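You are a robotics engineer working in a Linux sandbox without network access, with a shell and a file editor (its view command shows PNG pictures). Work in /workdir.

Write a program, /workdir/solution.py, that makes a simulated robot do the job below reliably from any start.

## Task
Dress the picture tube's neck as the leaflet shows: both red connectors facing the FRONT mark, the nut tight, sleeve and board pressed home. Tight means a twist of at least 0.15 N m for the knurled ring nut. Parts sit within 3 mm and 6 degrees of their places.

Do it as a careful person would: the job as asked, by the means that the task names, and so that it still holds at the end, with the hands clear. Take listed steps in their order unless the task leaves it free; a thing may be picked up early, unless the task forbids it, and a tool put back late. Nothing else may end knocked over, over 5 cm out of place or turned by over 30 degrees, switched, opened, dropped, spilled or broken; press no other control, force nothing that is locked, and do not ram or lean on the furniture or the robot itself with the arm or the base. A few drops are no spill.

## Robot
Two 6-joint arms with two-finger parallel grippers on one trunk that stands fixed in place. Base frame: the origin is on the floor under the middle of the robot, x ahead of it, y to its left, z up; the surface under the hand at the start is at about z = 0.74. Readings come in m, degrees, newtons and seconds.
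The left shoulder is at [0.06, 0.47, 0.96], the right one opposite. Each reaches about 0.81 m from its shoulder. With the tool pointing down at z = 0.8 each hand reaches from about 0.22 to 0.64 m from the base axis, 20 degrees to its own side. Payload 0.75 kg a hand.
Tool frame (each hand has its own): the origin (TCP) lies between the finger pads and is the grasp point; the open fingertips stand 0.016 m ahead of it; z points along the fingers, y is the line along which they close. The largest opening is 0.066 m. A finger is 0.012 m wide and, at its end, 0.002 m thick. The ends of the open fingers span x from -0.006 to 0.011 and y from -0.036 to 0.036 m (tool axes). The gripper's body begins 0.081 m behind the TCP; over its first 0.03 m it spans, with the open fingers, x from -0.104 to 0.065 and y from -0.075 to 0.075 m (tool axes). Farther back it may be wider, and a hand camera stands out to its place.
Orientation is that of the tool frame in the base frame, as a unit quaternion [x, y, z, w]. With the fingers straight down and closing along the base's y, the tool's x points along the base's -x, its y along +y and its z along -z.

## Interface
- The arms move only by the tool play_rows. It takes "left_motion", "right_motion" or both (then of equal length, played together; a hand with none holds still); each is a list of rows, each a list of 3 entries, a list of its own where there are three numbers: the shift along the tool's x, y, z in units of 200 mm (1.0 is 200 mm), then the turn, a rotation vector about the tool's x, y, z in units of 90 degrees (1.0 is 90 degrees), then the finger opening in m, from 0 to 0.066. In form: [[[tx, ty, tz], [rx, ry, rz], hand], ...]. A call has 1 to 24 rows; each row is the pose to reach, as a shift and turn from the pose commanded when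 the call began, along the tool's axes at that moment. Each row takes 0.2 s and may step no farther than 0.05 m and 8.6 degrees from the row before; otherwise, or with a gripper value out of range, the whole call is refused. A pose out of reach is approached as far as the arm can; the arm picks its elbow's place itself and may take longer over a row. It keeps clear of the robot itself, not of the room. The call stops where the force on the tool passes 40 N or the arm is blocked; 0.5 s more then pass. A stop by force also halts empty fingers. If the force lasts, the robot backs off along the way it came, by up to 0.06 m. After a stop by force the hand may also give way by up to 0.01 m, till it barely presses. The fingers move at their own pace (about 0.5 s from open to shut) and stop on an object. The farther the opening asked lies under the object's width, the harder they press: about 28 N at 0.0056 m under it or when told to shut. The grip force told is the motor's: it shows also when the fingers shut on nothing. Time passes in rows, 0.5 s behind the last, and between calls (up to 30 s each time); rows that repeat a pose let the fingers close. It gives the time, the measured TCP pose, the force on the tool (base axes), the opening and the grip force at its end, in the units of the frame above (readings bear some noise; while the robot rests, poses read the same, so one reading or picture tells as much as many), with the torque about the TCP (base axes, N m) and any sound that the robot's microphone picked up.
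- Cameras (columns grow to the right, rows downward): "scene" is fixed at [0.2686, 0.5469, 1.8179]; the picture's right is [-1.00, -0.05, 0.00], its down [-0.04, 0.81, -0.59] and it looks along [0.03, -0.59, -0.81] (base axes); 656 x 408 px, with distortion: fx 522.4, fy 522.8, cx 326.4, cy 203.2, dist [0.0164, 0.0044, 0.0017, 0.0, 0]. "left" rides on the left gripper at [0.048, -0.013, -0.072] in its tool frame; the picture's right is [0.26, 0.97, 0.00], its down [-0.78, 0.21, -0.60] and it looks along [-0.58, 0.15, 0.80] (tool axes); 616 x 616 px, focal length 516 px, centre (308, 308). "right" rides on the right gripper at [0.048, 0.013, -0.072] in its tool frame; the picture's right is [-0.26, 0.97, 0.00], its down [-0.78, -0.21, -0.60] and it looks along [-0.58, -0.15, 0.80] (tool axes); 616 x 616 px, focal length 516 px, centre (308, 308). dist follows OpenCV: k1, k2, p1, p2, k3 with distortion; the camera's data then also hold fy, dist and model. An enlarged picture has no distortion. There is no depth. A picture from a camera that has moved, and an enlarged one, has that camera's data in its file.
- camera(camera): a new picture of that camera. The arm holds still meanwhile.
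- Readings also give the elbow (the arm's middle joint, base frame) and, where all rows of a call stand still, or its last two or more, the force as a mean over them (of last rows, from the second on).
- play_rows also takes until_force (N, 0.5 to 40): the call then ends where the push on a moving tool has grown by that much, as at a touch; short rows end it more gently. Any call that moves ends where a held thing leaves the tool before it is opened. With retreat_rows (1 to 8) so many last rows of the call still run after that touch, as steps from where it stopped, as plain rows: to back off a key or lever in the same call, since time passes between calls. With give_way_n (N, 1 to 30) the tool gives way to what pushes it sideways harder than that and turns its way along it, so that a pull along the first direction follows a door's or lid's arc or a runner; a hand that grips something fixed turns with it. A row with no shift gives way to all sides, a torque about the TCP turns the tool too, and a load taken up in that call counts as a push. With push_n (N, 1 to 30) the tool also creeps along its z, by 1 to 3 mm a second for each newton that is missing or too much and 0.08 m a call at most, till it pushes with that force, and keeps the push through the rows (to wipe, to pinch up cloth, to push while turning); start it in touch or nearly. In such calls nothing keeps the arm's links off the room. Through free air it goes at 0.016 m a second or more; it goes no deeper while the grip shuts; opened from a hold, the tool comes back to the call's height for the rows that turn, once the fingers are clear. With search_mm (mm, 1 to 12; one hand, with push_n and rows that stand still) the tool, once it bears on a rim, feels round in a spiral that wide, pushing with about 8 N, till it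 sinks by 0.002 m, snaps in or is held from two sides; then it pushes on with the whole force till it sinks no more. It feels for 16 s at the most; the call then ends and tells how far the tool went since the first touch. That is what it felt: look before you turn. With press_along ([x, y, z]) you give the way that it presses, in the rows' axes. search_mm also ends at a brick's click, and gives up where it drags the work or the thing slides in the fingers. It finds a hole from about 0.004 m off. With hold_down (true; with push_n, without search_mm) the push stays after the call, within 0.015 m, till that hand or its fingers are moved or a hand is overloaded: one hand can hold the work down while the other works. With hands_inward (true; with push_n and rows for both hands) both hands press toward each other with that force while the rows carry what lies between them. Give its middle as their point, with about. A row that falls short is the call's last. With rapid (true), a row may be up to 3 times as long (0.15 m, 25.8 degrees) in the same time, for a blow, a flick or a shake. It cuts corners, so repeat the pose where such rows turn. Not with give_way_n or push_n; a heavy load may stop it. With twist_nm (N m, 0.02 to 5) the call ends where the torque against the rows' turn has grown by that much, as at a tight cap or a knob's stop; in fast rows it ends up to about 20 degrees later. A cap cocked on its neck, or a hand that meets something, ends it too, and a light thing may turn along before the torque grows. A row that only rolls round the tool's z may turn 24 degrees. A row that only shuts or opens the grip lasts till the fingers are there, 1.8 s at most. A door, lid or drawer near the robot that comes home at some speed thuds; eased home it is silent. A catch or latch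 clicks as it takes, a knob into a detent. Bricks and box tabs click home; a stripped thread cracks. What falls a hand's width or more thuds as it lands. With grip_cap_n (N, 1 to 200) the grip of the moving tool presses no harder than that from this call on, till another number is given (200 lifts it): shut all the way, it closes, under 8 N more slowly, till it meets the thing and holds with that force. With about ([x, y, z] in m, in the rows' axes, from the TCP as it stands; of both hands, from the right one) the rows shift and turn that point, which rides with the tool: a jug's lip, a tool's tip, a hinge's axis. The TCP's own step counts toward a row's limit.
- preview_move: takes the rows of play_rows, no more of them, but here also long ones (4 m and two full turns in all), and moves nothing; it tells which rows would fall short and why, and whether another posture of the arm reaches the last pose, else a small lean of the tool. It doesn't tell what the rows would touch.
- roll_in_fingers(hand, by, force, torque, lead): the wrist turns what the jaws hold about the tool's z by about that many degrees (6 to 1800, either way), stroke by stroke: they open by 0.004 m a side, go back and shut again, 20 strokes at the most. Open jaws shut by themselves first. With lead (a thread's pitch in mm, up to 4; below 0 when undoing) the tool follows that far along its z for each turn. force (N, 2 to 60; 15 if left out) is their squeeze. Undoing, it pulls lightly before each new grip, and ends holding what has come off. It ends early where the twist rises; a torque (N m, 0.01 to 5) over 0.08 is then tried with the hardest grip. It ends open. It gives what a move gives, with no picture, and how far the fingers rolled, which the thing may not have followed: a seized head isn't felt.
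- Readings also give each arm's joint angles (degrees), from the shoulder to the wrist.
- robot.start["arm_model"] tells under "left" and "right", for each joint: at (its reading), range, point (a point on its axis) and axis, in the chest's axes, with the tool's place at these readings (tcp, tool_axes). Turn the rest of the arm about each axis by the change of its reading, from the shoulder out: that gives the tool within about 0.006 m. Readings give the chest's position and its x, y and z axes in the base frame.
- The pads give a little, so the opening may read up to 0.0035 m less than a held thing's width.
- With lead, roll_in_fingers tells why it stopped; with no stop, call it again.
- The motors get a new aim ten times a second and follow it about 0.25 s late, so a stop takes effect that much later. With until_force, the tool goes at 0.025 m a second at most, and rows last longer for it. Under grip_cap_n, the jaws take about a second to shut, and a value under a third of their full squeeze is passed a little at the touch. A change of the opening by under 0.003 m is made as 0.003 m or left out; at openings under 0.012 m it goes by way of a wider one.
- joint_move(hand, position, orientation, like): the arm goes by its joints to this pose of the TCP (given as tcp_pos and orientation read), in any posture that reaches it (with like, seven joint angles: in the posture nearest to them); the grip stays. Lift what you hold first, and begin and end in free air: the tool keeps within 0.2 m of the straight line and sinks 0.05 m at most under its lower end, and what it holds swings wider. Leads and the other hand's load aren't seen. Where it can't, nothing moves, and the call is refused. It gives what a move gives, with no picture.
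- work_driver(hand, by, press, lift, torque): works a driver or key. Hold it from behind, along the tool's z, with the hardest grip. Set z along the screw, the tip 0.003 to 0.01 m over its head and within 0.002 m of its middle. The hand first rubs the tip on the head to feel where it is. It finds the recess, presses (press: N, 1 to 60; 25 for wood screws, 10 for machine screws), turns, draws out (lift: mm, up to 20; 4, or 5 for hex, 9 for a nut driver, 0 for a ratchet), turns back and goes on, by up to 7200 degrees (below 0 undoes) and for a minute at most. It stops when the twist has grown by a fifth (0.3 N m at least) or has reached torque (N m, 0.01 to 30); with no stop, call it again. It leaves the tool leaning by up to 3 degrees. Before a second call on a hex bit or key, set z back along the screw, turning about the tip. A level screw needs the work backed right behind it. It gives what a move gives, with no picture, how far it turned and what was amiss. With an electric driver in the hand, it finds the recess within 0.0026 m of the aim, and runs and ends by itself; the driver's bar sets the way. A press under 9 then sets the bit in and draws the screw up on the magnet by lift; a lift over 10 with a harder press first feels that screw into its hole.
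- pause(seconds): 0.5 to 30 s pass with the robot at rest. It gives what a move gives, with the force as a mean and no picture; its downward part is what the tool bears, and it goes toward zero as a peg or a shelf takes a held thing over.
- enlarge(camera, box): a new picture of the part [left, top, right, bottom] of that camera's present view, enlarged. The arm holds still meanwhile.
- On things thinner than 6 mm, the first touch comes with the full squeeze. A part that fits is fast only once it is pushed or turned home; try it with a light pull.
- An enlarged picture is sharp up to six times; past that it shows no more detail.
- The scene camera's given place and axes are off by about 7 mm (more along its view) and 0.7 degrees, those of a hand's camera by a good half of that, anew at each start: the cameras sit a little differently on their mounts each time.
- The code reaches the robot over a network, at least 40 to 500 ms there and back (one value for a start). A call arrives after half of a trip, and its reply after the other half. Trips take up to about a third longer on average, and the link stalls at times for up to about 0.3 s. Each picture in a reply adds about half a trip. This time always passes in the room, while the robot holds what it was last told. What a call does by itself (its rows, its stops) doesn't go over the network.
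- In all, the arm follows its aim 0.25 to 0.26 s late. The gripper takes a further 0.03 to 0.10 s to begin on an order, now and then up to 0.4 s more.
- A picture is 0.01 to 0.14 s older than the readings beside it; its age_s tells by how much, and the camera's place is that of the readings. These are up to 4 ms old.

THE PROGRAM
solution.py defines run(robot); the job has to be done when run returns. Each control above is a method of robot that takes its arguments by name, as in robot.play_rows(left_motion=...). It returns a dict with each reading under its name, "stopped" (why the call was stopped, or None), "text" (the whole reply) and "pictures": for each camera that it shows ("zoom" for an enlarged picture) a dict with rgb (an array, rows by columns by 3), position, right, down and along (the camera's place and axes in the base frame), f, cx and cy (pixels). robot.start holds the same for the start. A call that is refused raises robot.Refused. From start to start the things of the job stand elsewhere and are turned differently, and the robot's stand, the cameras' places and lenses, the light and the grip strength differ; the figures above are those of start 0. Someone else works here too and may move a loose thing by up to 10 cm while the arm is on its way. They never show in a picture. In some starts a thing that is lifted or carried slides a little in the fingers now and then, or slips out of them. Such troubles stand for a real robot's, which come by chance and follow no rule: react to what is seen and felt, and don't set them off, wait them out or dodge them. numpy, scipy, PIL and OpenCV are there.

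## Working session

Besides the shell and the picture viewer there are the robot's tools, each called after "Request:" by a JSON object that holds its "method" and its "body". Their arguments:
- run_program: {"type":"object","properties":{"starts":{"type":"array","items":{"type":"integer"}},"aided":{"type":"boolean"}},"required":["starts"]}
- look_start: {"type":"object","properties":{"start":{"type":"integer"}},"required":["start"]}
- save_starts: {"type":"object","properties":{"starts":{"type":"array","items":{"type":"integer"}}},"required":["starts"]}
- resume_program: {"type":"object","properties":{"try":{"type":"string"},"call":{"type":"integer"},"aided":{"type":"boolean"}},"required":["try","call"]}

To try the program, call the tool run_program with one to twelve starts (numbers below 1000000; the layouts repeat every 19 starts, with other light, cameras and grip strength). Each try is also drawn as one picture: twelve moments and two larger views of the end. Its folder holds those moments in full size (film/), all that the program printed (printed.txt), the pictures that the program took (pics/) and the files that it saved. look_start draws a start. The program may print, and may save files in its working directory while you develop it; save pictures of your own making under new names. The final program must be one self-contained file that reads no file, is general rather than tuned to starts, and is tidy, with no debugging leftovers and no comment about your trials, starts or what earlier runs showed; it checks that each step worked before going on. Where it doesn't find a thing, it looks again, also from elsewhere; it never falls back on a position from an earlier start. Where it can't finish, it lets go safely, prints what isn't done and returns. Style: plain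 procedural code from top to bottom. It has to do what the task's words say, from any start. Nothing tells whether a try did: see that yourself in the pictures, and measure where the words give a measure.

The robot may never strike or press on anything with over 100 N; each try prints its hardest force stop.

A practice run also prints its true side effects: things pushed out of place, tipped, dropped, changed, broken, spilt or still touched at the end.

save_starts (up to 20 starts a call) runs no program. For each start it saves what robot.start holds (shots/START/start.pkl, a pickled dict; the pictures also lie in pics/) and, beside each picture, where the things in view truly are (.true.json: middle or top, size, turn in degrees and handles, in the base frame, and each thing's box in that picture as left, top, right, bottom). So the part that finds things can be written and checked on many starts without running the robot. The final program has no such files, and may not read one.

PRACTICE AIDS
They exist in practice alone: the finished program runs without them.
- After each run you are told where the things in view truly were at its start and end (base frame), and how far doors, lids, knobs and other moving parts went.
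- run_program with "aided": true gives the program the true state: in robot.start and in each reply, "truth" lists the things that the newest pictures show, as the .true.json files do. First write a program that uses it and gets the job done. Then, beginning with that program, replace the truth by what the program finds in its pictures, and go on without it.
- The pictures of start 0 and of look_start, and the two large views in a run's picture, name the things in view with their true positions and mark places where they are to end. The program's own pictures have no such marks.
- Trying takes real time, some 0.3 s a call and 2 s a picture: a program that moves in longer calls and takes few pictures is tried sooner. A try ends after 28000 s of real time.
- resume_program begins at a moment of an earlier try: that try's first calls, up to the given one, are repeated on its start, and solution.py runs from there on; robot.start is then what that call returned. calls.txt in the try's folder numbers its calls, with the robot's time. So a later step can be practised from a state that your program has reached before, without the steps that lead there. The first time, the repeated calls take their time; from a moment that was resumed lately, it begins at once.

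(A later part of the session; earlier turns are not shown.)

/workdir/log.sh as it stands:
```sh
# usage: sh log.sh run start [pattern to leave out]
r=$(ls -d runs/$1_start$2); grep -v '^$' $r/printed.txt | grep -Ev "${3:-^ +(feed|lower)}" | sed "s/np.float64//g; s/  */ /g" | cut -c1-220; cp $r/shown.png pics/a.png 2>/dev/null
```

Request:
{"method": "run_program", "body": {"starts": [42,44,49,56,50,52,53,54], "aided": true}}

```text
start 42: the program ran to its end; ended at 1906 s after 911 calls; force stops 0; side effects: none; picture: runs/038_start42/film.png
truly, at the start (base frame, m): deflection yoke middle [0.581, 0.093, 0.763], turned 124.0 degrees; purity ring middle [0.503, -0.33, 0.76], turned -95.0 degrees; four-pole ring middle [0.549, -0.205, 0.76], turned -130.0 degrees; six-pole ring middle [0.526, -0.268, 0.76], turned -105.0 degrees; magnet sleeve middle [0.482, 0.218, 0.756], turned -32.0 degrees; knurled ring nut middle [0.3, -0.16, 0.745], turned -156.0 degrees; neck board middle [0.291, 0.196, 0.754], turned -118.0 degrees
truly, at the end (base frame, m): deflection yoke middle [0.459, -0.011, 0.856], turned -89.0 degrees; purity ring middle [0.454, -0.01, 0.908], turned -86.0 degrees; four-pole ring middle [0.549, -0.205, 0.76], turned -130.0 degrees; six-pole ring middle [0.527, -0.268, 0.76], turned -105.0 degrees; magnet sleeve middle [0.458, -0.01, 0.896], turned -13.0 degrees; knurled ring nut middle [0.3, -0.16, 0.745], turned -156.0 degrees; neck board middle [0.291, 0.196, 0.754], turned -118.0 degrees

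start 44: the program ran to its end; ended at 1702 s after 904 calls; force stops 0; side effects: none; picture: runs/038_start44/film.png
truly, at the start (base frame, m): deflection yoke middle [0.624, 0.373, 0.763], turned 158.0 degrees; purity ring middle [0.569, -0.315, 0.76], turned -73.0 degrees; four-pole ring middle [0.564, -0.181, 0.76], turned -108.0 degrees; six-pole ring middle [0.566, -0.248, 0.76], turned -83.0 degrees; magnet sleeve middle [0.539, 0.119, 0.756], turned -86.0 degrees; knurled ring nut middle [0.437, -0.211, 0.745], turned -77.0 degrees; neck board middle [0.382, 0.114, 0.754], turned -132.0 degrees
truly, at the end (base frame, m): deflection yoke middle [0.459, -0.011, 0.856], turned -91.0 degrees; purity ring middle [0.455, -0.01, 0.891], turned -94.0 degrees; four-pole ring middle [0.564, -0.181, 0.76], turned -108.0 degrees; six-pole ring middle [0.566, -0.248, 0.76], turned -83.0 degrees; magnet sleeve middle [0.458, -0.01, 0.896], turned -36.0 degrees; neck board middle [0.382, 0.114, 0.754], turned -132.0 degrees

start 49: the program ran to its end; ended at 1570 s after 817 calls; force stops 1, the hardest at 60 N; side effects: none; picture: runs/038_start49/film.png
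truly, at the start (base frame, m): deflection yoke middle [0.505, 0.081, 0.763], turned 83.0 degrees; purity ring middle [0.551, -0.428, 0.76], turned -69.0 degrees; four-pole ring middle [0.538, -0.294, 0.76], turned -104.0 degrees; six-pole ring middle [0.544, -0.361, 0.76], turned -79.0 degrees; magnet sleeve middle [0.545, 0.245, 0.756], turned -61.0 degrees; knurled ring nut middle [0.523, -0.206, 0.745], turned 29.0 degrees; neck board middle [0.366, 0.072, 0.754], turned -131.0 degrees
truly, at the end (base frame, m): deflection yoke middle [0.509, -0.06, 0.856], turned -92.0 degrees; purity ring middle [0.504, -0.06, 0.908], turned -90.0 degrees; four-pole ring middle [0.538, -0.293, 0.76], turned -104.0 degrees; six-pole ring middle [0.545, -0.361, 0.76], turned -79.0 degrees; magnet sleeve middle [0.508, -0.06, 0.896], turned -98.0 degrees; knurled ring nut middle [0.523, -0.206, 0.745], turned 29.0 degrees; neck board middle [0.366, 0.072, 0.754], turned -131.0 degrees

start 56: the program ran to its end; ended at 3081 s after 1884 calls; force stops 1, the hardest at 41 N; side effects: none; picture: runs/038_start56/film.png
truly, at the start (base frame, m): deflection yoke middle [0.336, 0.135, 0.763], turned 151.0 degrees; purity ring middle [0.46, -0.357, 0.76], turned -73.0 degrees; four-pole ring middle [0.455, -0.223, 0.76], turned -108.0 degrees; six-pole ring middle [0.457, -0.291, 0.76], turned -83.0 degrees; magnet sleeve middle [0.513, 0.193, 0.756], turned -89.0 degrees; knurled ring nut middle [0.356, -0.161, 0.745], turned -16.0 degrees; neck board middle [0.356, 0.277, 0.754], turned -104.0 degrees
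truly, at the end (base frame, m): deflection yoke middle [0.409, -0.01, 0.856], turned -89.0 degrees; purity ring middle [0.405, -0.01, 0.891], turned -89.0 degrees; four-pole ring middle [0.405, -0.01, 0.895], turned -91.0 degrees; six-pole ring middle [0.405, -0.009, 0.899], turned 91.0 degrees; magnet sleeve middle [0.408, -0.01, 0.896], turned -91.0 degrees; knurled ring nut middle [0.408, -0.01, 0.907], turned 139.0 degrees; neck board middle [0.192, 0.266, 0.754], turned -138.0 degrees; peg board middle [0.461, -0.29, 0.752], turned -88.0 degrees

start 50: the program ran to its end; ended at 1200 s after 718 calls; force stops 0; side effects: none; picture: runs/038_start50/film.png
truly, at the start (base frame, m): deflection yoke middle [0.501, -0.043, 0.763], turned 48.0 degrees; purity ring middle [0.475, -0.324, 0.76], turned -87.0 degrees; four-pole ring middle [0.502, -0.193, 0.76], turned -122.0 degrees; six-pole ring middle [0.489, -0.259, 0.76], turned -97.0 degrees; magnet sleeve middle [0.364, 0.238, 0.756], turned -32.0 degrees; knurled ring nut middle [0.351, -0.147, 0.745], turned 146.0 degrees
truly, at the end (base frame, m): deflection yoke middle [0.359, -0.01, 0.856], turned -89.0 degrees; purity ring middle [0.355, -0.01, 0.891], turned -90.0 degrees; four-pole ring middle [0.355, -0.01, 0.895], turned -91.0 degrees; six-pole ring middle [0.354, -0.01, 0.899], turned -90.0 degrees; magnet sleeve middle [0.358, -0.01, 0.896], turned 12.0 degrees; knurled ring nut middle [0.358, -0.01, 0.907], turned 132.0 degrees; neck board middle [0.358, -0.01, 0.949], turned -89.0 degrees

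start 52: the program ran to its end; ended at 1665 s after 819 calls; force stops 0; side effects: none; picture: runs/038_start52/film.png
truly, at the start (base frame, m): deflection yoke middle [0.536, -0.193, 0.763], turned 84.0 degrees; purity ring middle [0.502, -0.42, 0.76], turned -66.0 degrees; four-pole ring middle [0.481, -0.287, 0.76], turned -101.0 degrees; six-pole ring middle [0.492, -0.354, 0.76], turned -76.0 degrees; magnet sleeve middle [0.523, 0.198, 0.756], turned 30.0 degrees; knurled ring nut middle [0.267, -0.243, 0.745], turned -120.0 degrees; neck board middle [0.3, 0.175, 0.754], turned -125.0 degrees
truly, at the end (base frame, m): deflection yoke middle [0.408, -0.059, 0.856], turned -89.0 degrees; six-pole ring middle [0.404, -0.06, 0.899], turned -90.0 degrees; magnet sleeve middle [0.408, -0.06, 0.896], turned 47.0 degrees; knurled ring nut middle [0.408, -0.06, 0.907], turned -9.0 degrees; neck board middle [0.408, -0.06, 0.949], turned -90.0 degrees; peg board middle [0.497, -0.354, 0.752], turned -81.0 degrees

start 53: the program ran to its end; ended at 1562 s after 812 calls; force stops 0; side effects: none; picture: runs/038_start53/film.png
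truly, at the start (base frame, m): deflection yoke middle [0.317, 0.271, 0.763], turned 91.0 degrees; four-pole ring middle [0.405, -0.314, 0.76], turned -96.0 degrees; magnet sleeve middle [0.37, 0.103, 0.756], turned 8.0 degrees; knurled ring nut middle [0.244, -0.316, 0.745], turned 44.0 degrees; neck board middle [0.298, 0.025, 0.754], turned -84.0 degrees
truly, at the end (base frame, m): deflection yoke middle [0.358, -0.111, 0.856], turned -90.0 degrees; purity ring middle [0.392, -0.452, 0.761], turned -77.0 degrees; four-pole ring middle [0.396, -0.325, 0.76], turned -110.0 degrees; six-pole ring middle [0.396, -0.393, 0.76], turned -85.0 degrees; magnet sleeve middle [0.358, -0.11, 0.896], turned 35.0 degrees; knurled ring nut middle [0.244, -0.316, 0.745], turned 44.0 degrees; neck board middle [0.298, 0.025, 0.754], turned -84.0 degrees; peg board middle [0.4, -0.392, 0.752], turned -90.0 degrees

start 54: the program ran to its end; ended at 1412 s after 872 calls; force stops 0; side effects: none; picture: runs/038_start54/film.png
truly, at the start (base frame, m): deflection yoke middle [0.44, 0.051, 0.763], turned -158.0 degrees; purity ring middle [0.391, -0.406, 0.76], turned -78.0 degrees; four-pole ring middle [0.397, -0.272, 0.76], turned -113.0 degrees; six-pole ring middle [0.394, -0.34, 0.76], turned -88.0 degrees; magnet sleeve middle [0.399, 0.132, 0.756], turned -97.0 degrees; knurled ring nut middle [0.235, -0.318, 0.745], turned -86.0 degrees; neck board middle [0.299, 0.143, 0.754], turned -128.0 degrees
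truly, at the end (base frame, m): deflection yoke middle [0.358, -0.111, 0.856], turned -89.0 degrees; purity ring middle [0.354, -0.109, 0.891], turned -97.0 degrees; four-pole ring middle [0.355, -0.11, 0.895], turned -88.0 degrees; six-pole ring middle [0.354, -0.11, 0.899], turned 90.0 degrees; magnet sleeve middle [0.358, -0.11, 0.896], turned -56.0 degrees; knurled ring nut middle [0.358, -0.11, 0.907], turned -100.0 degrees; neck board middle [0.358, -0.11, 0.949], turned -91.0 degrees; peg board middle [0.4, -0.337, 0.752], turned -93.0 degrees
```

```bash
cd /workdir; sh log.sh 038 42 'settle|feed|lower|cap rays|found|TROUBLE|CHECKPOINT trouble' | sed -n '/CHECKPOINT sleeve/,$p' | head -60 | cut -c1-170
```

```text
CHECKPOINT sleeve 395.3
leg orange ring right lean 21 turn 180 cost 36 None
#18 inspect orange ring [ 1.3 -1.8 -0.6] -3.9 agree 0.52
#19 inspect orange ring [-0.3 -0.4 0.4] -0.0 agree 0.50
#20 held orange ring [ 0.4 -0.1 15.5] moved [-0.1 -0.6 0.7] [-0.3 -0.7 -0.7] agree 0.54 open 42.9
#21 held orange ring [ 0.5 -0.1 15.2] moved [ 0.2 -0. -0.3] [ 0. -0.1 0. ] agree 0.73 open 42.9
HEARD thud None 424.6
Looking again: TEST DROP from 0.15.
TRUTH orange ring [0.498, -0.33, 0.761] -95.0 tilt 25
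#22stray orange ring [ 0.499 -0.331 0.758] votes 7.6 [ 0.4991 -0.3302 0.7592] tilt 24 agree 0.44
leg orange ring right lean -10 turn 200 cost 62 [ 0.37 -0.18 0.7402]
#23 inspect orange ring [ 0.6 -0.7 0.2] -0.1 agree 0.63
#24 inspect orange ring [-0.1 0.1 0.5] 0.3 agree 0.67
#25 held orange ring [-2.3 -0.3 16.7] moved [-0.5 -0.5 -0.3] [-0.5 -1.3 -0.3] agree 0.61 open 41.4
#26 held orange ring [-2.5 -0.3 17.1] moved [-0.1 -0. 0.4] [ 0.2 -0.8 0.2] agree 0.83 open 41.4
#27 held orange ring [-2.4 -0.3 17.1] moved [ 0.1 0. -0. ] [ 0.2 -0.1 -0.1] agree 0.81 open 41.4
leg orange ring right lean 21 turn 200 cost 21 None
#28 inspect orange ring [-0.3 0.4 -0.4] 0.5 agree 0.73
#29 inspect orange ring [ 0.2 -0.1 0.3] -0.1 agree 0.70
#30 held orange ring [ 1.8 -0.4 20.4] moved [-1.3 -0.7 1.1] [-0.6 -0.4 -1.5] agree 0.60 open 41.4
#31 held orange ring [ 2. -0.3 20.2] moved [ 0.2 0.1 -0.2] [-0.1 -0. -0.1] agree 0.69 open 41.4
HEARD None stopped in row 10 (right hand): the held thing left the tool; the commanded pose is now the measured one 634.2
Looking again: the right arm was stopped: stopped in row 10 (right hand): the held thing left the tool; the commanded pose is now the measured one.
TRUTH orange ring [0.454, -0.01, 0.908] -86.0 tilt 22
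#32stray orange ring [0.447 0.043 0.78 ] votes 0.3 [0.4263 0.0225 0.776 ] tilt 16 agree 0.02
#33stray orange ring [0.495 0.095 0.8 ] votes 0.2 [0.475 0.075 0.7882] tilt 0 agree 0.00
#34stray orange ring [0.443 0.079 0.749] votes 0.2 [0.423 0.059 0.7372] tilt 0 agree 0.00
#35 on neck orange ring [ 3.8 0.4 16.9] [-0.2 -0.3 0.2] agree 0.17
#36 on neck orange ring [ 2. 0.4 18.5] [-0.1 -0.6 -0.5] agree 0.18
#37 on neck orange ring [ 0.8 -4.8 55.7] [ -0. 0.1 -10.3] agree 0.08
Looking again: the orange ring is not to be seen on the neck.
TRUTH orange ring [0.454, -0.01, 0.908] -86.0 tilt 22
#38stray orange ring [0.479 0.023 0.8 ] votes 0.3 [0.4596 0.0015 0.8258] tilt 26 agree 0.08
#39stray orange ring [ 0.461 -0.117 0.749] votes 0.3 [ 0.4388 -0.1374 0.73 ] tilt 20 agree 0.00
#40stray orange ring [0.585 0.021 0.74 ] votes 0.3 [0.5786 0.0009 0.7399] tilt 19 agree 0.03
#41stray orange ring [0.459 0.081 0.758] votes 0.3 [0.439 0.061 0.7462] tilt 0 agree 0.00
#42 on neck orange ring [ 4.8 0.4 16. ] [-0.2 -0. -0.1] agree 0.15
#43 on neck orange ring [ 2.3 0.4 18.4] [-0.4 -0.1 -0.3] agree 0.17
#44 on neck orange ring [ 0.2 -4.7 56.1] [ -0. 0.1 -11.9] agree 0.09
Looking again: the orange ring is not to be seen on the neck.
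TRUTH orange ring [0.454, -0.01, 0.908] -86.0 tilt 22
#45stray orange ring [0.497 0.095 0.8 ] votes 0.2 [0.477 0.075 0.7882] tilt 0 agree 0.00
#46stray orange ring [ 0.477 -0.063 0.758] votes 0.2 [ 0.457 -0.083 0.7462] tilt 0 agree 0.00
#47stray orange ring [0.449 0.041 0.78 ] votes 0.2 [0.431 0.0234 0.7581] tilt 23 agree 0.03
#48stray orange ring [ 0.463 -0.111 0.74 ] votes 0.2 [ 0.4422 -0.1304 0.735 ] tilt 20 agree 0.00
#49 on neck orange ring [ 2.9 0.5 17.8] [-0.8 -0.6 27.9] agree 0.17
#50 on neck orange ring [ 2. 0.5 18.9] [-0.3 -0.3 -0.1] agree 0.16
#51 on neck orange ring [-1.3 -3. 55.1] [-0. 0.1 -5.7] agree 0.10
Looking again: the orange ring is not to be seen on the neck.
TRUTH orange ring [0.454, -0.01, 0.908] -86.0 tilt 22
#52stray orange ring [ 0.513 -0.057 0.78 ] votes 0.4 [ 0.5345 -0.0355 0.7651] tilt 27 agree 0.03
#53stray orange ring [0.463 0.019 0.8 ] votes 0.4 [0.4663 0.0028 0.8208] tilt 25 agree 0.11
#54stray orange ring [0.585 0.021 0.74 ] votes 0.3 [0.5679 0. 0.7366] tilt 26 agree 0.03
#55 on neck orange ring [ 2.9 0.3 17.6] [ 0.2 -0.6 0.1] agree 0.18
#56 on neck orange ring [ 2. 0.4 18.8] [-0.2 0.1 -0.2] agree 0.18
#57 on neck orange ring [ 1.9 -2.3 51.2] [ 0.1 0.1 -3.5] agree 0.08
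Looking again: the orange ring is not to be seen on the neck.
TRUTH orange ring [0.454, -0.01, 0.908] -86.0 tilt 22
#58stray orange ring [0.495 0.095 0.8 ] votes 0.2 [0.475 0.075 0.7882] tilt 0 agree 0.00
#59stray orange ring [ 0.483 -0.061 0.758] votes 0.2 [ 0.463 -0.081 0.7462] tilt 0 agree 0.00
```

```bash
cd /workdir && for s in 44 49 53; do echo "== $s"; sh log.sh 038 $s 'settle|feed|lower|cap rays|found|TROUBLE|CHECKPOINT trouble' | sed -n '/CHECKPOINT sleeve/,$p' | head -34 | cut -c1-150; done
```

```text
== 44
CHECKPOINT sleeve 429.0
leg orange ring right lean 21 turn 210 cost 23 None
#21 inspect orange ring [1.4 0.5 0.6] 1.5 agree 0.55
#22 inspect orange ring [-0.6 -0.4 0.1] -3.2 agree 0.50
#23 held orange ring [ 1.1 0.1 15.2] moved [-0.5 -0. 0.1] [-0.6 -0.5 -2.8] agree 0.52 open 43.0
#24 held orange ring [ 0.9 0.1 15.5] moved [-0.2 0. 0.3] [ 0.1 -0.6 0.5] agree 0.72 open 43.0
Looking again: TEST DROP from 0.08.
TRUTH orange ring [0.562, -0.313, 0.761] -76.0 tilt 24
#25stray orange ring [ 0.569 -0.315 0.761] votes 5.3 [ 0.568 -0.3153 0.7635] tilt 24 agree 0.43
leg orange ring right lean 0 turn 170 cost 66 [ 0.36 -0.24 0.7426]
#26 inspect orange ring [ 0.5 0.4 -0.3] 1.2 agree 0.65
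#27 inspect orange ring [-0.4 0.1 -0.1] -0.5 agree 0.56
#28 held orange ring [-1.1 -0.2 15.2] moved [-1.1 0.1 -1.8] [ 0.4 -7. -0.6] agree 0.54 open 42.0
#29 held orange ring [-0.9 -0.1 16.7] moved [0.3 0.1 1.4] [-0.6 5.9 0.5] agree 0.82 open 42.0
#30 held orange ring [-0.8 -0.1 16.6] moved [ 0.1 0. -0.1] [-0. 0.1 -0.2] agree 0.82 open 42.0
leg orange ring right lean 21 turn 200 cost 20 None
#31 inspect orange ring [-0.6 0.5 -0.5] -0.2 agree 0.71
#32 inspect orange ring [ 0.2 0.1 -0. ] -0.1 agree 0.68
#33 held orange ring [ 1.5 -0.1 20.7] moved [-1.8 -0.2 1.6] [-1.6 -0.8 -3.8] agree 0.66 open 41.5
#34 held orange ring [ 1.9 0.1 20.1] moved [ 0.4 0.2 -0.6] [-0.2 0.1 -0.2] agree 0.69 open 41.5
#35 held orange ring [ 1.8 0.1 20.3] moved [-0.1 0. 0.2] [ 0.2 -0.1 -0. ] agree 0.66 open 41.5
HEARD None stopped in row 3 (right hand): the held thing left the tool; the commanded pose is now the measured one 663.0
HELD UP orange ring 2.5
Looking again: the orange ring is not in the fingers.
TRUTH orange ring [0.455, -0.01, 0.891] -94.0 tilt 0
#36stray orange ring [ 0.471 -0.107 0.752] votes 0.3 [ 0.451 -0.127 0.7396] tilt 0 agree 0.00
#37stray orange ring [ 0.471 -0.071 0.783] votes 0.3 [ 0.451 -0.091 0.7706] tilt 0 agree 0.00
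#38stray orange ring [0.505 0.063 0.803] votes 0.3 [0.485 0.043 0.7906] tilt 0 agree 0.00
#39 on neck orange ring [-0.4 -0.1 0.8] [ 0.1 -0.1 -0. ] agree 0.10
#40 on neck orange ring [ 6. -6.5 35.4] [ 0. 0.1 -12. ] agree 0.06
#41 on neck orange ring [ 3.5 1.7 39.5] [-0. -0. 2.5] agree 0.10
Looking again: the orange ring is not to be seen on the neck.
TRUTH orange ring [0.455, -0.01, 0.891] -94.0 tilt 0
#42stray orange ring [0.477 0.019 0.803] votes 0.4 [ 0.4661 -0.0024 0.8273] tilt 10 agree 0.09
== 49
CHECKPOINT sleeve 467.6
leg orange ring right lean 21 turn 210 cost 21 None
#25 inspect orange ring [0.5 0.4 0.1] 1.0 agree 0.50
#26 inspect orange ring [-0.2 -0.2 0.1] 2.1 agree 0.50
#27 held orange ring [ 0.8 0.1 14.9] moved [-0.3 0.1 -0.4] [ 0.1 -0.4 -0.4] agree 0.50 open 42.9
#28 held orange ring [ 0.6 0. 15.3] moved [-0.2 -0.1 0.4] [ 0.3 -0.5 0.5] agree 0.70 open 42.9
Looking again: TEST DROP from 0.08.
TRUTH orange ring [0.545, -0.42, 0.761] -68.0 tilt 31
#29stray orange ring [ 0.549 -0.421 0.758] votes 4.0 [ 0.5488 -0.4214 0.759 ] tilt 32 agree 0.47
leg orange ring right lean 14 turn 210 cost 54 None
#30 inspect orange ring [-0.3 0.2 0.3] 0.7 agree 0.56
#31 inspect orange ring [0.2 0.2 0.7] -0.9 agree 0.55
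#32 held orange ring [-0.2 0.2 16.5] moved [-3.2 -2. -2.5] [-3.1 -5.3 0.8] agree 0.47 open 43.0
#33 held orange ring [-0.7 0.1 17.4] moved [-0.5 -0.1 0.9] [ 0.5 -1. 0.9] agree 0.80 open 43.0
#34 held orange ring [-0.8 0.1 17.5] moved [-0. 0.1 0. ] [ 0.1 -0.1 -0.2] agree 0.78 open 42.9
#35 held orange ring [-0.7 0.2 16.2] moved [ 0. 0.1 -1.3] [ 0.4 -17.2 0.5] agree 0.47 open 42.9
bottom orange ring 17.6 snapped False
#36 on neck orange ring [ 0.9 0.6 11.6] [ 0.7 0.1 -1.7] agree 0.40
AGAIN orange ring
HEARD None stopped in row 4 (right hand): the arm was blocked; the commanded pose is now the measured one 686.8
Looking again: the right hand has met something.
TRUTH orange ring [0.504, -0.06, 0.908] -90.0 tilt 15
HEARD None stopped in row 14 (right hand): the arm was blocked; the commanded pose is now the measured one 697.8
Looking again: the right arm was stopped: stopped in row 14 (right hand): the arm was blocked; the commanded pose is now the measured one.
TRUTH orange ring [0.504, -0.06, 0.908] -90.0 tilt 15
#37stray orange ring [ 0.545 -0.169 0.749] votes 0.3 [ 0.525 -0.189 0.7372] tilt 0 agree 0.00
HEARD None stopped in row 6 (right hand): the force on the tool passed its limit at 60 N (the readings are from after the stop); the commanded pose is
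Looking again: the right arm was stopped: stopped in row 6 (right hand): the force on the tool passed its limit at 60 N (the readings are from after t
TRUTH orange ring [0.504, -0.06, 0.908] -90.0 tilt 15
#38stray orange ring [ 0.521 -0.099 0.8 ] votes 0.3 [ 0.5359 -0.0781 0.8029] tilt 25 agree 0.09
#39stray orange ring [ 0.525 -0.151 0.758] votes 0.3 [ 0.5061 -0.1692 0.7531] tilt 21 agree 0.02
#40 on neck orange ring [ 2.7 1.1 16.4] [ 0. -0.6 89.9] agree 0.14
#41 on neck orange ring [-0.4 -0.3 20.8] [-0.2 -0.3 0. ] agree 0.13
#42 on neck orange ring [ 1.3 -1.1 55.6] [-0. 0.1 10.4] agree 0.06
== 53
CHECKPOINT sleeve 463.6
leg orange ring right lean 0 turn 180 cost 0 None
#16 inspect orange ring [0.2 0.9 0.1] 1.1 agree 0.55
#17 inspect orange ring [-0.2 -0.1 0.2] 1.0 agree 0.59
#18 held orange ring [-0.2 0.1 13.8] moved [-0.5 -0.1 0.2] [ 0.7 -1.2 0. ] agree 0.57 open 43.0
#19 held orange ring [-0.2 0. 13.9] moved [-0.1 -0.1 0.1] [-0.2 0.1 0.1] agree 0.81 open 43.0
Looking again: TEST DROP from 0.08.
TRUTH orange ring [0.432, -0.436, 0.761] -60.0 tilt 31
#20stray orange ring [ 0.435 -0.431 0.76 ] votes 5.5 [ 0.4358 -0.4317 0.7619] tilt 32 agree 0.52
leg orange ring right lean 14 turn 210 cost 65 None
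#21 inspect orange ring [ 0.2 -0. -0.1] -0.1 agree 0.67
#22 inspect orange ring [ 0.2 -0.1 0.1] 0.3 agree 0.60
Looking again: the right hand has met something.
TRUTH orange ring [0.431, -0.437, 0.761] -60.0 tilt 31
#23stray orange ring [ 0.423 -0.439 0.76 ] votes 6.6 [ 0.424 -0.4384 0.7619] tilt 32 agree 0.59
leg orange ring right lean 7 turn 210 cost 136 None
#24 inspect orange ring [ 0.9 -0.4 -0.8] 0.9 agree 0.63
#25 inspect orange ring [-0.5 0.3 0.9] -0.9 agree 0.65
Looking again: the right hand has met something.
TRUTH orange ring [0.426, -0.442, 0.761] -66.0 tilt 32
#26stray orange ring [ 0.427 -0.437 0.76 ] votes 6.3 [ 0.4274 -0.4378 0.762 ] tilt 32 agree 0.57
leg orange ring right lean 14 turn 210 cost 84 None
#27 inspect orange ring [-0. -0.4 -0. ] -0.1 agree 0.60
#28 inspect orange ring [ 0.4 -0.1 -0.2] 0.3 agree 0.63
Looking again: the right hand has met something.
TRUTH orange ring [0.425, -0.442, 0.76] -66.0 tilt 32
#29stray orange ring [ 0.421 -0.441 0.76 ] votes 6.4 [ 0.4202 -0.4403 0.762 ] tilt 32 agree 0.60
leg orange ring right lean 14 turn 210 cost 80 None
#30 inspect orange ring [-0.1 -0.1 0.4] -0.1 agree 0.61
#31 inspect orange ring [-0.1 -0. -0.1] 0.4 agree 0.59
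Looking again: the right hand has met something.
TRUTH orange ring [0.418, -0.444, 0.76] -68.0 tilt 32
#32stray orange ring [ 0.411 -0.445 0.76 ] votes 6.4 [ 0.411 -0.4443 0.762 ] tilt 32 agree 0.58
leg orange ring right lean 14 turn 210 cost 78 None
```

```bash
cd /workdir && sh log.sh 038 54 'settle|feed|lower|cap rays|found|TROUBLE|CHECKPOINT trouble|stroke' | sed -n '/CHECKPOINT sleeve/,/CHECKPOINT green/p' | cut -c1-140; echo; sh log.sh 038 56 'settle|feed|lower|cap rays|found|TROUBLE|CHECKPOINT trouble|stroke' | sed -n '/CHECKPOINT blue/,$p' | cut -c1-140 | head -90
```

```text
CHECKPOINT sleeve 340.8
leg orange ring right lean 0 turn 180 cost 0 None
#14 inspect orange ring [-0.2 -0.7 1.4] -1.0 agree 0.60
#15 inspect orange ring [-0.1 -0.2 -0.2] 0.0 agree 0.59
#16 held orange ring [-0.8 -0.2 13.5] moved [-0.6 0. -0.2] [ 0.3 -0.3 -0.1] agree 0.63 open 42.9
#17 held orange ring [-1. -0.2 13.7] moved [-0.2 -0. 0.3] [ 0.2 0. -0.1] agree 0.84 open 42.9
Looking again: TEST DROP from 0.08.
TRUTH orange ring [0.386, -0.404, 0.761] -80.0 tilt 24
#18stray orange ring [ 0.393 -0.395 0.757] votes 5.4 [ 0.3944 -0.3956 0.7609] tilt 24 agree 0.36
leg orange ring right lean 21 turn 340 cost 31 None
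#19 inspect orange ring [0. 0.3 0.2] -0.6 agree 0.67
#20 inspect orange ring [-0.3 0. -0.2] 0.6 agree 0.70
#21 held orange ring [ 0.8 -0. 17.3] moved [-2.1 -0.2 -0.3] [ 1.6 -0.1 2.7] agree 0.72 open 41.6
#22 held orange ring [ 0.7 -0. 17.4] moved [-0.1 0. 0.1] [-0.1 -0.1 -0.1] agree 0.74 open 41.6
#23 held orange ring [ 0.9 -0. 17.1] moved [ 0.2 0. -0.2] [-2.5 0.5 -6.9] agree 0.59 open 41.6
#24 held orange ring [ 0.9 -0. 17.1] moved [0. 0. 0.] [0. 0. 0.] agree 0.28 open 41.6
bottom orange ring 0.8 snapped False
#25 on neck orange ring [-0.2 -0. 0.3] [-0.1 0.4 3.2] agree 0.43
CHECKPOINT orange 549.8
leg blue ring right lean 0 turn 160 cost 2 None
#26 inspect blue ring [0.1 0.3 0.9] -1.7 agree 0.61
#27 inspect blue ring [ 0. -0.3 -0. ] 0.1 agree 0.59
#28 held blue ring [ 0.2 0. 15.4] moved [-0.2 -0.8 1.2] [-0.1 -1.1 0. ] agree 0.66 open 42.0
#29 held blue ring [-0. -0.1 15.7] moved [-0.2 -0.1 0.3] [0.4 0.1 0.3] agree 0.84 open 42.0
Looking again: TEST DROP from 0.06.
TRUTH blue ring [0.394, -0.264, 0.761] -126.0 tilt 25
#30stray blue ring [ 0.399 -0.259 0.757] votes 8.3 [ 0.3997 -0.2587 0.7598] tilt 24 agree 0.48
leg blue ring right lean 14 turn 340 cost 19 None
#31 inspect blue ring [0. 0.1 0.6] -0.0 agree 0.60
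#32 inspect blue ring [ 0.2 -0.1 0. ] -0.0 agree 0.60
#33 held blue ring [ 0.8 0. 17.3] moved [ 0.2 -0.6 -0.1] [ 0.3 -0.1 0.2] agree 0.55 open 42.0
#34 held blue ring [ 0.6 -0. 17.6] moved [-0.1 -0.1 0.3] [ 0.1 -0.3 0.1] agree 0.73 open 42.0
#35 held blue ring [ 0.6 0. 17.6] moved [0. 0. 0.] [ 0.2 0.2 -0. ] agree 0.73 open 41.9
#36 held blue ring [ 0.8 -0. 17.5] moved [ 0.2 -0.1 -0.1] [1.2 0.5 2.2] agree 0.39 open 41.9
bottom blue ring 1.6 snapped False
#37 on neck blue ring [ 0. 0.3 -0.4] [ 0.3 -0.8 1. ] agree 0.51
CHECKPOINT blue 763.1
leg green ring right lean 0 turn 180 cost 0 None
#38 inspect green ring [ 0.1 -0.7 1. ] -1.3 agree 0.59
#39 inspect green ring [ 0.2 0.3 -0.1] 0.0 agree 0.58
#40 held green ring [-0.2 -0.1 14.4] moved [ 0.1 -0.5 -0.1] [ 0.3 -0.4 -0.1] agree 0.58 open 42.9
#41 held green ring [-0.6 -0.2 14.9] moved [-0.3 -0.1 0.5] [ 0.1 -0.2 0. ] agree 0.86 open 42.9
HEARD thud None 786.3
Looking again: TEST DROP from 0.15.
TRUTH green ring [0.469, -0.33, 0.742] -84.0 tilt 180
#42stray green ring [ 0.469 -0.321 0.739] votes 10.1 [ 0.4695 -0.3219 0.7398] tilt 1 agree 0.53
leg green ring right lean 0 turn 170 cost 1 None
#43 inspect green ring [-0.5 0.5 -0.3] -0.4 agree 0.70
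#44 inspect green ring [0.2 0.1 0.1] 2.4 agree 0.61
#45 held green ring [-0.3 -0.5 16.2] moved [-0.2 -0.5 -0.9] [ 2.3 -6.5 0.8] agree 0.57 open 41.9
#46 held green ring [-0.1 -0.4 17.6] moved [0.2 0.2 1.4] [-2.2 5.1 -0.4] agree 0.74 open 41.7
#47 held green ring [-0. -0.3 17.5] moved [ 0.1 0.1 -0.1] [-0. 0.1 -0. ] agree 0.80 open 41.7
#48 held green ring [ 0.1 -0.2 17.4] moved [ 0.1 0.1 -0.1] [-0.1 -0.8 -0.5] agree 0.54 open 41.6
bottom green ring 2.0 snapped False
#49 on neck green ring [-1. 0.1 -0.1] [-0.2 -0.1 0.2] agree 0.48
CHECKPOINT green 969.9

CHECKPOINT blue 888.8
leg green ring right lean 7 turn 210 cost 19 None
#46 inspect green ring [ 0.9 0.3 -1.3] -0.1 agree 0.54
#47 inspect green ring [-0.1 -0.1 0.1] -0.4 agree 0.58
#48 held green ring [-0.5 -0.2 14.6] moved [-0.7 0.5 0.8] [ 0. -1. -0.5] agree 0.55 open 42.9
#49 held green ring [-0.4 -0.2 14.4] moved [ 0. 0. -0.2] [ 0. -0.3 -0. ] agree 0.76 open 42.9
Looking again: TEST DROP from 0.10.
TRUTH green ring [0.407, -0.252, 0.747] 166.0 tilt 167
#50stray green ring [ 0.409 -0.249 0.74 ] votes 9.6 [ 0.4084 -0.2496 0.7448] tilt 9 agree 0.35
leg green ring right lean 14 turn 210 cost 39 None
#51 inspect green ring [ 0.7 0.5 -0.1] -0.6 agree 0.46
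#52 inspect green ring [-0.3 -0.3 0.5] -0.2 agree 0.39
#53 held green ring [-0.1 -0.4 17.6] moved [-1. -1.3 -0.7] [ 3.6 -1.8 1.7] agree 0.41 open 42.5
#54 held green ring [ 0.4 -0.4 19.2] moved [0.5 0. 1.5] [-2.5 4.8 -0.6] agree 0.53 open 42.5
#55 held green ring [ 0.5 -0.4 19.3] moved [0.1 0. 0.1] [-0.1 0.3 0.1] agree 0.75 open 42.5
#56 held green ring [ 1. -0.2 18.7] moved [ 0.5 0.1 -0.6] [-0.2 0.9 -0.2] agree 0.58 open 42.5
bottom green ring 2.1 snapped False
#57 on neck green ring [-0.2 0.1 -0.3] [ 0.1 -0.1 0.4] agree 0.51
CHECKPOINT green 1081.4
leg nut right lean 14 turn 100 cost 10 None
#58 inspect nut [ 1.5 -0.5 -0.7] 0.0 agree 0.97
#59 inspect nut [ 0.2 0.1 -0.1] -0.0 agree 0.97
#60 held nut [-0.2 -0.2 19.6] moved [-0.3 0.1 -0.3] [ 0. -0.4 -0. ] agree 1.00 open 39.4
#61 held nut [-0.1 -0.3 19.6] moved [ 0. -0. -0.] [ 0.1 -0. -0. ] agree 0.95 open 39.4
#62 held nut [-0.1 -0.2 19.6] moved [0. 0. 0.] [-0.2 0. 0. ] agree 0.62 open 39.4
bottom nut 6.6 snapped False
#63 on neck nut [0.4 0.4 3.7] [ 0.2 0.1 -0. ] agree 0.65
HEARD None stopped in row 4 (right hand): the held thing left the tool; the commanded pose is now the measured one 1412.2
Looking again: the nut is not between the fingers.
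TRUTH nut [0.408, -0.01, 0.907] 149.0 tilt 0
#64stray nut [ 0.541 -0.039 0.74 ] votes 0.5 [ 0.5472 -0.0474 0.7334] tilt 16 agree 0.07
#65stray nut [ 0.329 -0.047 0.78 ] votes 0.3 [ 0.3365 -0.0259 0.7739] tilt 35 agree 0.07
#66stray nut [0.513 0.099 0.8 ] votes 0.2 [0.5238 0.1085 0.7997] tilt 8 agree 0.04
#67 on neck nut [ 0.3 0.3 -0.6] [ 0.2 -0.1 0. ] agree 0.67
#68 on neck nut [ 0.4 0.6 -0.5] [ 0.1 -0. -0. ] agree 0.81
CHECKPOINT nut 1628.7
leg board left lean 0 turn 0 cost 52 [0.36 0.16 0.74]
#69 inspect board [-0.7 -0.4 1.6] -1.6 agree 0.72
leg board left lean 0 turn 180 cost 52 [0.36 0.16 0.74]
#70 inspect board [-1.2 -0.3 0.7] -0.2 agree 0.62
#71 inspect board [-0.3 -0.7 0.1] -1.4 agree 0.50
#72 held board [-0.9 0.6 38.4] moved [-0.5 0.9 1.5] [-1.5 -0.1 -2.6] agree 0.56 open 26.9
#73 held board [-0.6 0.8 38.3] moved [ 0.4 0.3 -0.2] [-0.4 0.6 -0.2] agree 0.56 open 26.9
#74 held board [-0.9 0.4 38.3] moved [-0.3 -0.5 0.1] [ 0.5 -0.7 0.8] agree 0.58 open 26.9
leg board left lean 21 turn 180 cost 22 None
#75 inspect board [-0.3 0.7 0.8] -1.4 agree 0.68
#76 inspect board [-0.2 -0.2 -0.5] -0.7 agree 0.62
#77 held board [11.3 -0.1 35.1] moved [ 0.9 -1.6 -1. ] [-0.6 1.9 -0.6] agree 0.56 open 26.9
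#78 held board [11.3 -0.1 35. ] moved [ 0.1 -0. -0.1] [0.1 0.1 0.1] agree 0.59 open 26.9
#79 held board [ 7. -0.2 32. ] moved [-4.3 -0. -3. ] [ 0.1 -12.3 0.4] agree 0.52 open 26.9
HELD UP board 5.9
#80 held board [ 6.8 -0.2 31.3] moved [-0.3 -0. -0.7] [-0.2 -1.3 0.1] agree 0.54 open 26.9
HELD UP board 3.4
#81 held board [ 5.1 0.1 34.9] moved [-1.7 0.4 3.6] [-0.3 -0.5 -0.9] agree 0.59 open 26.9
HELD UP board -0.2
#82 held board [ 4.9 0.2 34.7] moved [-0.2 0.1 -0.2] [-0.2 -0.4 -0. ] agree 0.59 open 26.9
HELD UP board 0.1
#83 held board [ 4.8 0.2 34.5] moved [-0.2 -0. -0.2] [ 0. -0.4 0.2] agree 0.60 open 26.9
HELD UP board -0.8
#84 held board [ 4.2 0.3 33.5] moved [-0.5 0.1 -1.1] [-0.3 -1.9 0.1] agree 0.57 open 26.9
HELD UP board 0.3
#85 held board [ 4.6 0.3 34.1] moved [0.4 0.1 0.7] [-0. 1.3 -0.2] agree 0.61 open 26.9
HELD UP board -0.7
#86 held board [ 4.5 0.3 33.8] moved [-0.1 0. -0.3] [-0. -0.3 0. ] agree 0.59 open 26.9
HELD UP board -0.2
Looking again: the board does not go over the neck.
TRUTH board [0.397, 0.005, 0.983] -91.0 tilt 2
#87 held board [ 4.3 0.2 33.6] moved [-0.2 -0.1 -0.2] [-0.1 -0.5 0.5] agree 0.61 open 26.9
#88stray board [0.357 0.161 0.74 ] votes 7.7 [0.3589 0.1614 0.7406] tilt 1 agree 0.58
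leg board left lean 21 turn 180 cost 22 None
#89 inspect board [-0.1 -0.1 0.1] 0.5 agree 0.68
#90 inspect board [ 0.1 0.1 -0.3] -0.8 agree 0.62
#91 held board [ 9.8 -0.1 35.4] moved [ 0.6 0.5 -0.7] [-0.3 1.9 -0.5] agree 0.59 open 26.9
#92 held board [ 9.9 -0.1 35.3] moved [ 0. 0. -0.1] [0. 0.1 0. ] agree 0.61 open 26.9
#93 held board [ 5.7 0. 32.9] moved [-4.2 0.1 -2.4] [ -0.7 -11.7 0.3] agree 0.49 open 26.9
HELD UP board 5.4
#94 held board [ 5.2 0. 31.5] moved [-0.4 0. -1.4] [ 0.2 -2.2 -0.2] agree 0.51 open 26.9
HELD UP board 7.3
#95 held board [ 5.3 -0.2 31.6] moved [ 0.1 -0.2 0.1] [0.5 0.2 0.2] agree 0.56 open 26.9
HEARD None stopped in row 3 (left hand): the force on the tool passed its limit at 41 N (the readings are from after the stop); the commande
HELD UP board 1.0
#96 held board [ 4.4 0.3 33. ] moved [-0.9 0.5 1.4] [-0.7 -1. -1. ] agree 0.59 open 26.9
HELD UP board -0.2
#97 held board [ 4.3 0.2 32.9] moved [-0.1 -0.1 -0.1] [ 0.2 -0.2 0.1] agree 0.60 open 26.9
HELD UP board -0.4
#98 held board [ 4.1 0.3 32.4] moved [-0.2 0. -0.4] [-0.1 -0.8 0.1] agree 0.59 open 26.9
HELD UP board -0.3
#99 held board [ 4.1 0.3 32.1] moved [-0. 0.1 -0.3] [-0.2 -0.2 0.1] agree 0.60 open 26.9
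HELD UP board -0.0
#100 held board [ 4. 0.4 31.9] moved [-0.1 0. -0.3] [-0. -0.3 0. ] agree 0.59 open 26.9
```

```bash
cd /workdir; ls; ls dev runs | head -150; wc -l src/*
```

```text
dev
last.sh
log.sh
pics
runs
shots
solution.py
src
start0
dev:
L.py
__pycache__
build.py
callof.sh
ck_board.pkl
ck_nut.pkl
common.py
core0.py
data.py
e1.py
e2.py
ev.py
exp.py
explib.py
kin.py
meas.py
mot0.py
sab.py
sfm.py
src_v1
src_v2
sub.py
sum.py
t1.py
t10.py
t2.py
t3.py
t4.py
t5.py
t6.py
t7.py
t8.py
t9.py
u1.py
u10.py
u11.py
u12.py
u2.py
u3.py
u4.py
u5.py
u6.py
u7.py
u8.py
u9.py
v1.py
v2.py
v3.py
v4.py
v5.py
v6.py
w19.pkl
w20.pkl
w21.pkl
w22.pkl
w23.pkl
w24.pkl
w26.pkl
w27.pkl
w28.pkl
w29.pkl
w30.pkl
w31.pkl
w32.pkl
w33.pkl
w34.pkl
w35.pkl
w36.pkl
x1.py
x2.py
x3.py
x4.py
x5.py
y1.py
y2.py

runs:
002_start1
003_start1
004_start2
005_start12
005_start14
005_start16
005_start3
006_start16
007_start16
008_start14
009_start19
009_start20
009_start21
009_start22
009_start23
009_start24
009_start25
009_start26
009_start27
009_start28
010_start29
010_start30
010_start31
010_start32
010_start33
010_start34
010_start35
010_start36
010_start37
011_start22
011_start35
012_start35
013_start22
013_start35
014_start21
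014_start23
014_start26
014_start35
015_start19
015_start20
015_start21
015_start22
015_start23
015_start24
015_start25
015_start26
015_start27
015_start28
016_start29
016_start30
016_start31
016_start32
016_start33
016_start34
016_start35
016_start36
016_start37
017_start21
018_start21
019_start21
020_start21
021_start21
022_start21
023_start21
024_start21
025_start21
026_start21
027_start21
028_start21
029_start23
029_start26
029_start31
  142 src/a_kin.py
  148 src/b_move.py
  102 src/c_cal.py
  199 src/d_see.py
  202 src/e_plan.py
  174 src/f_find.py
  174 src/g_do.py
  230 src/h_job.py
 1371 total
```

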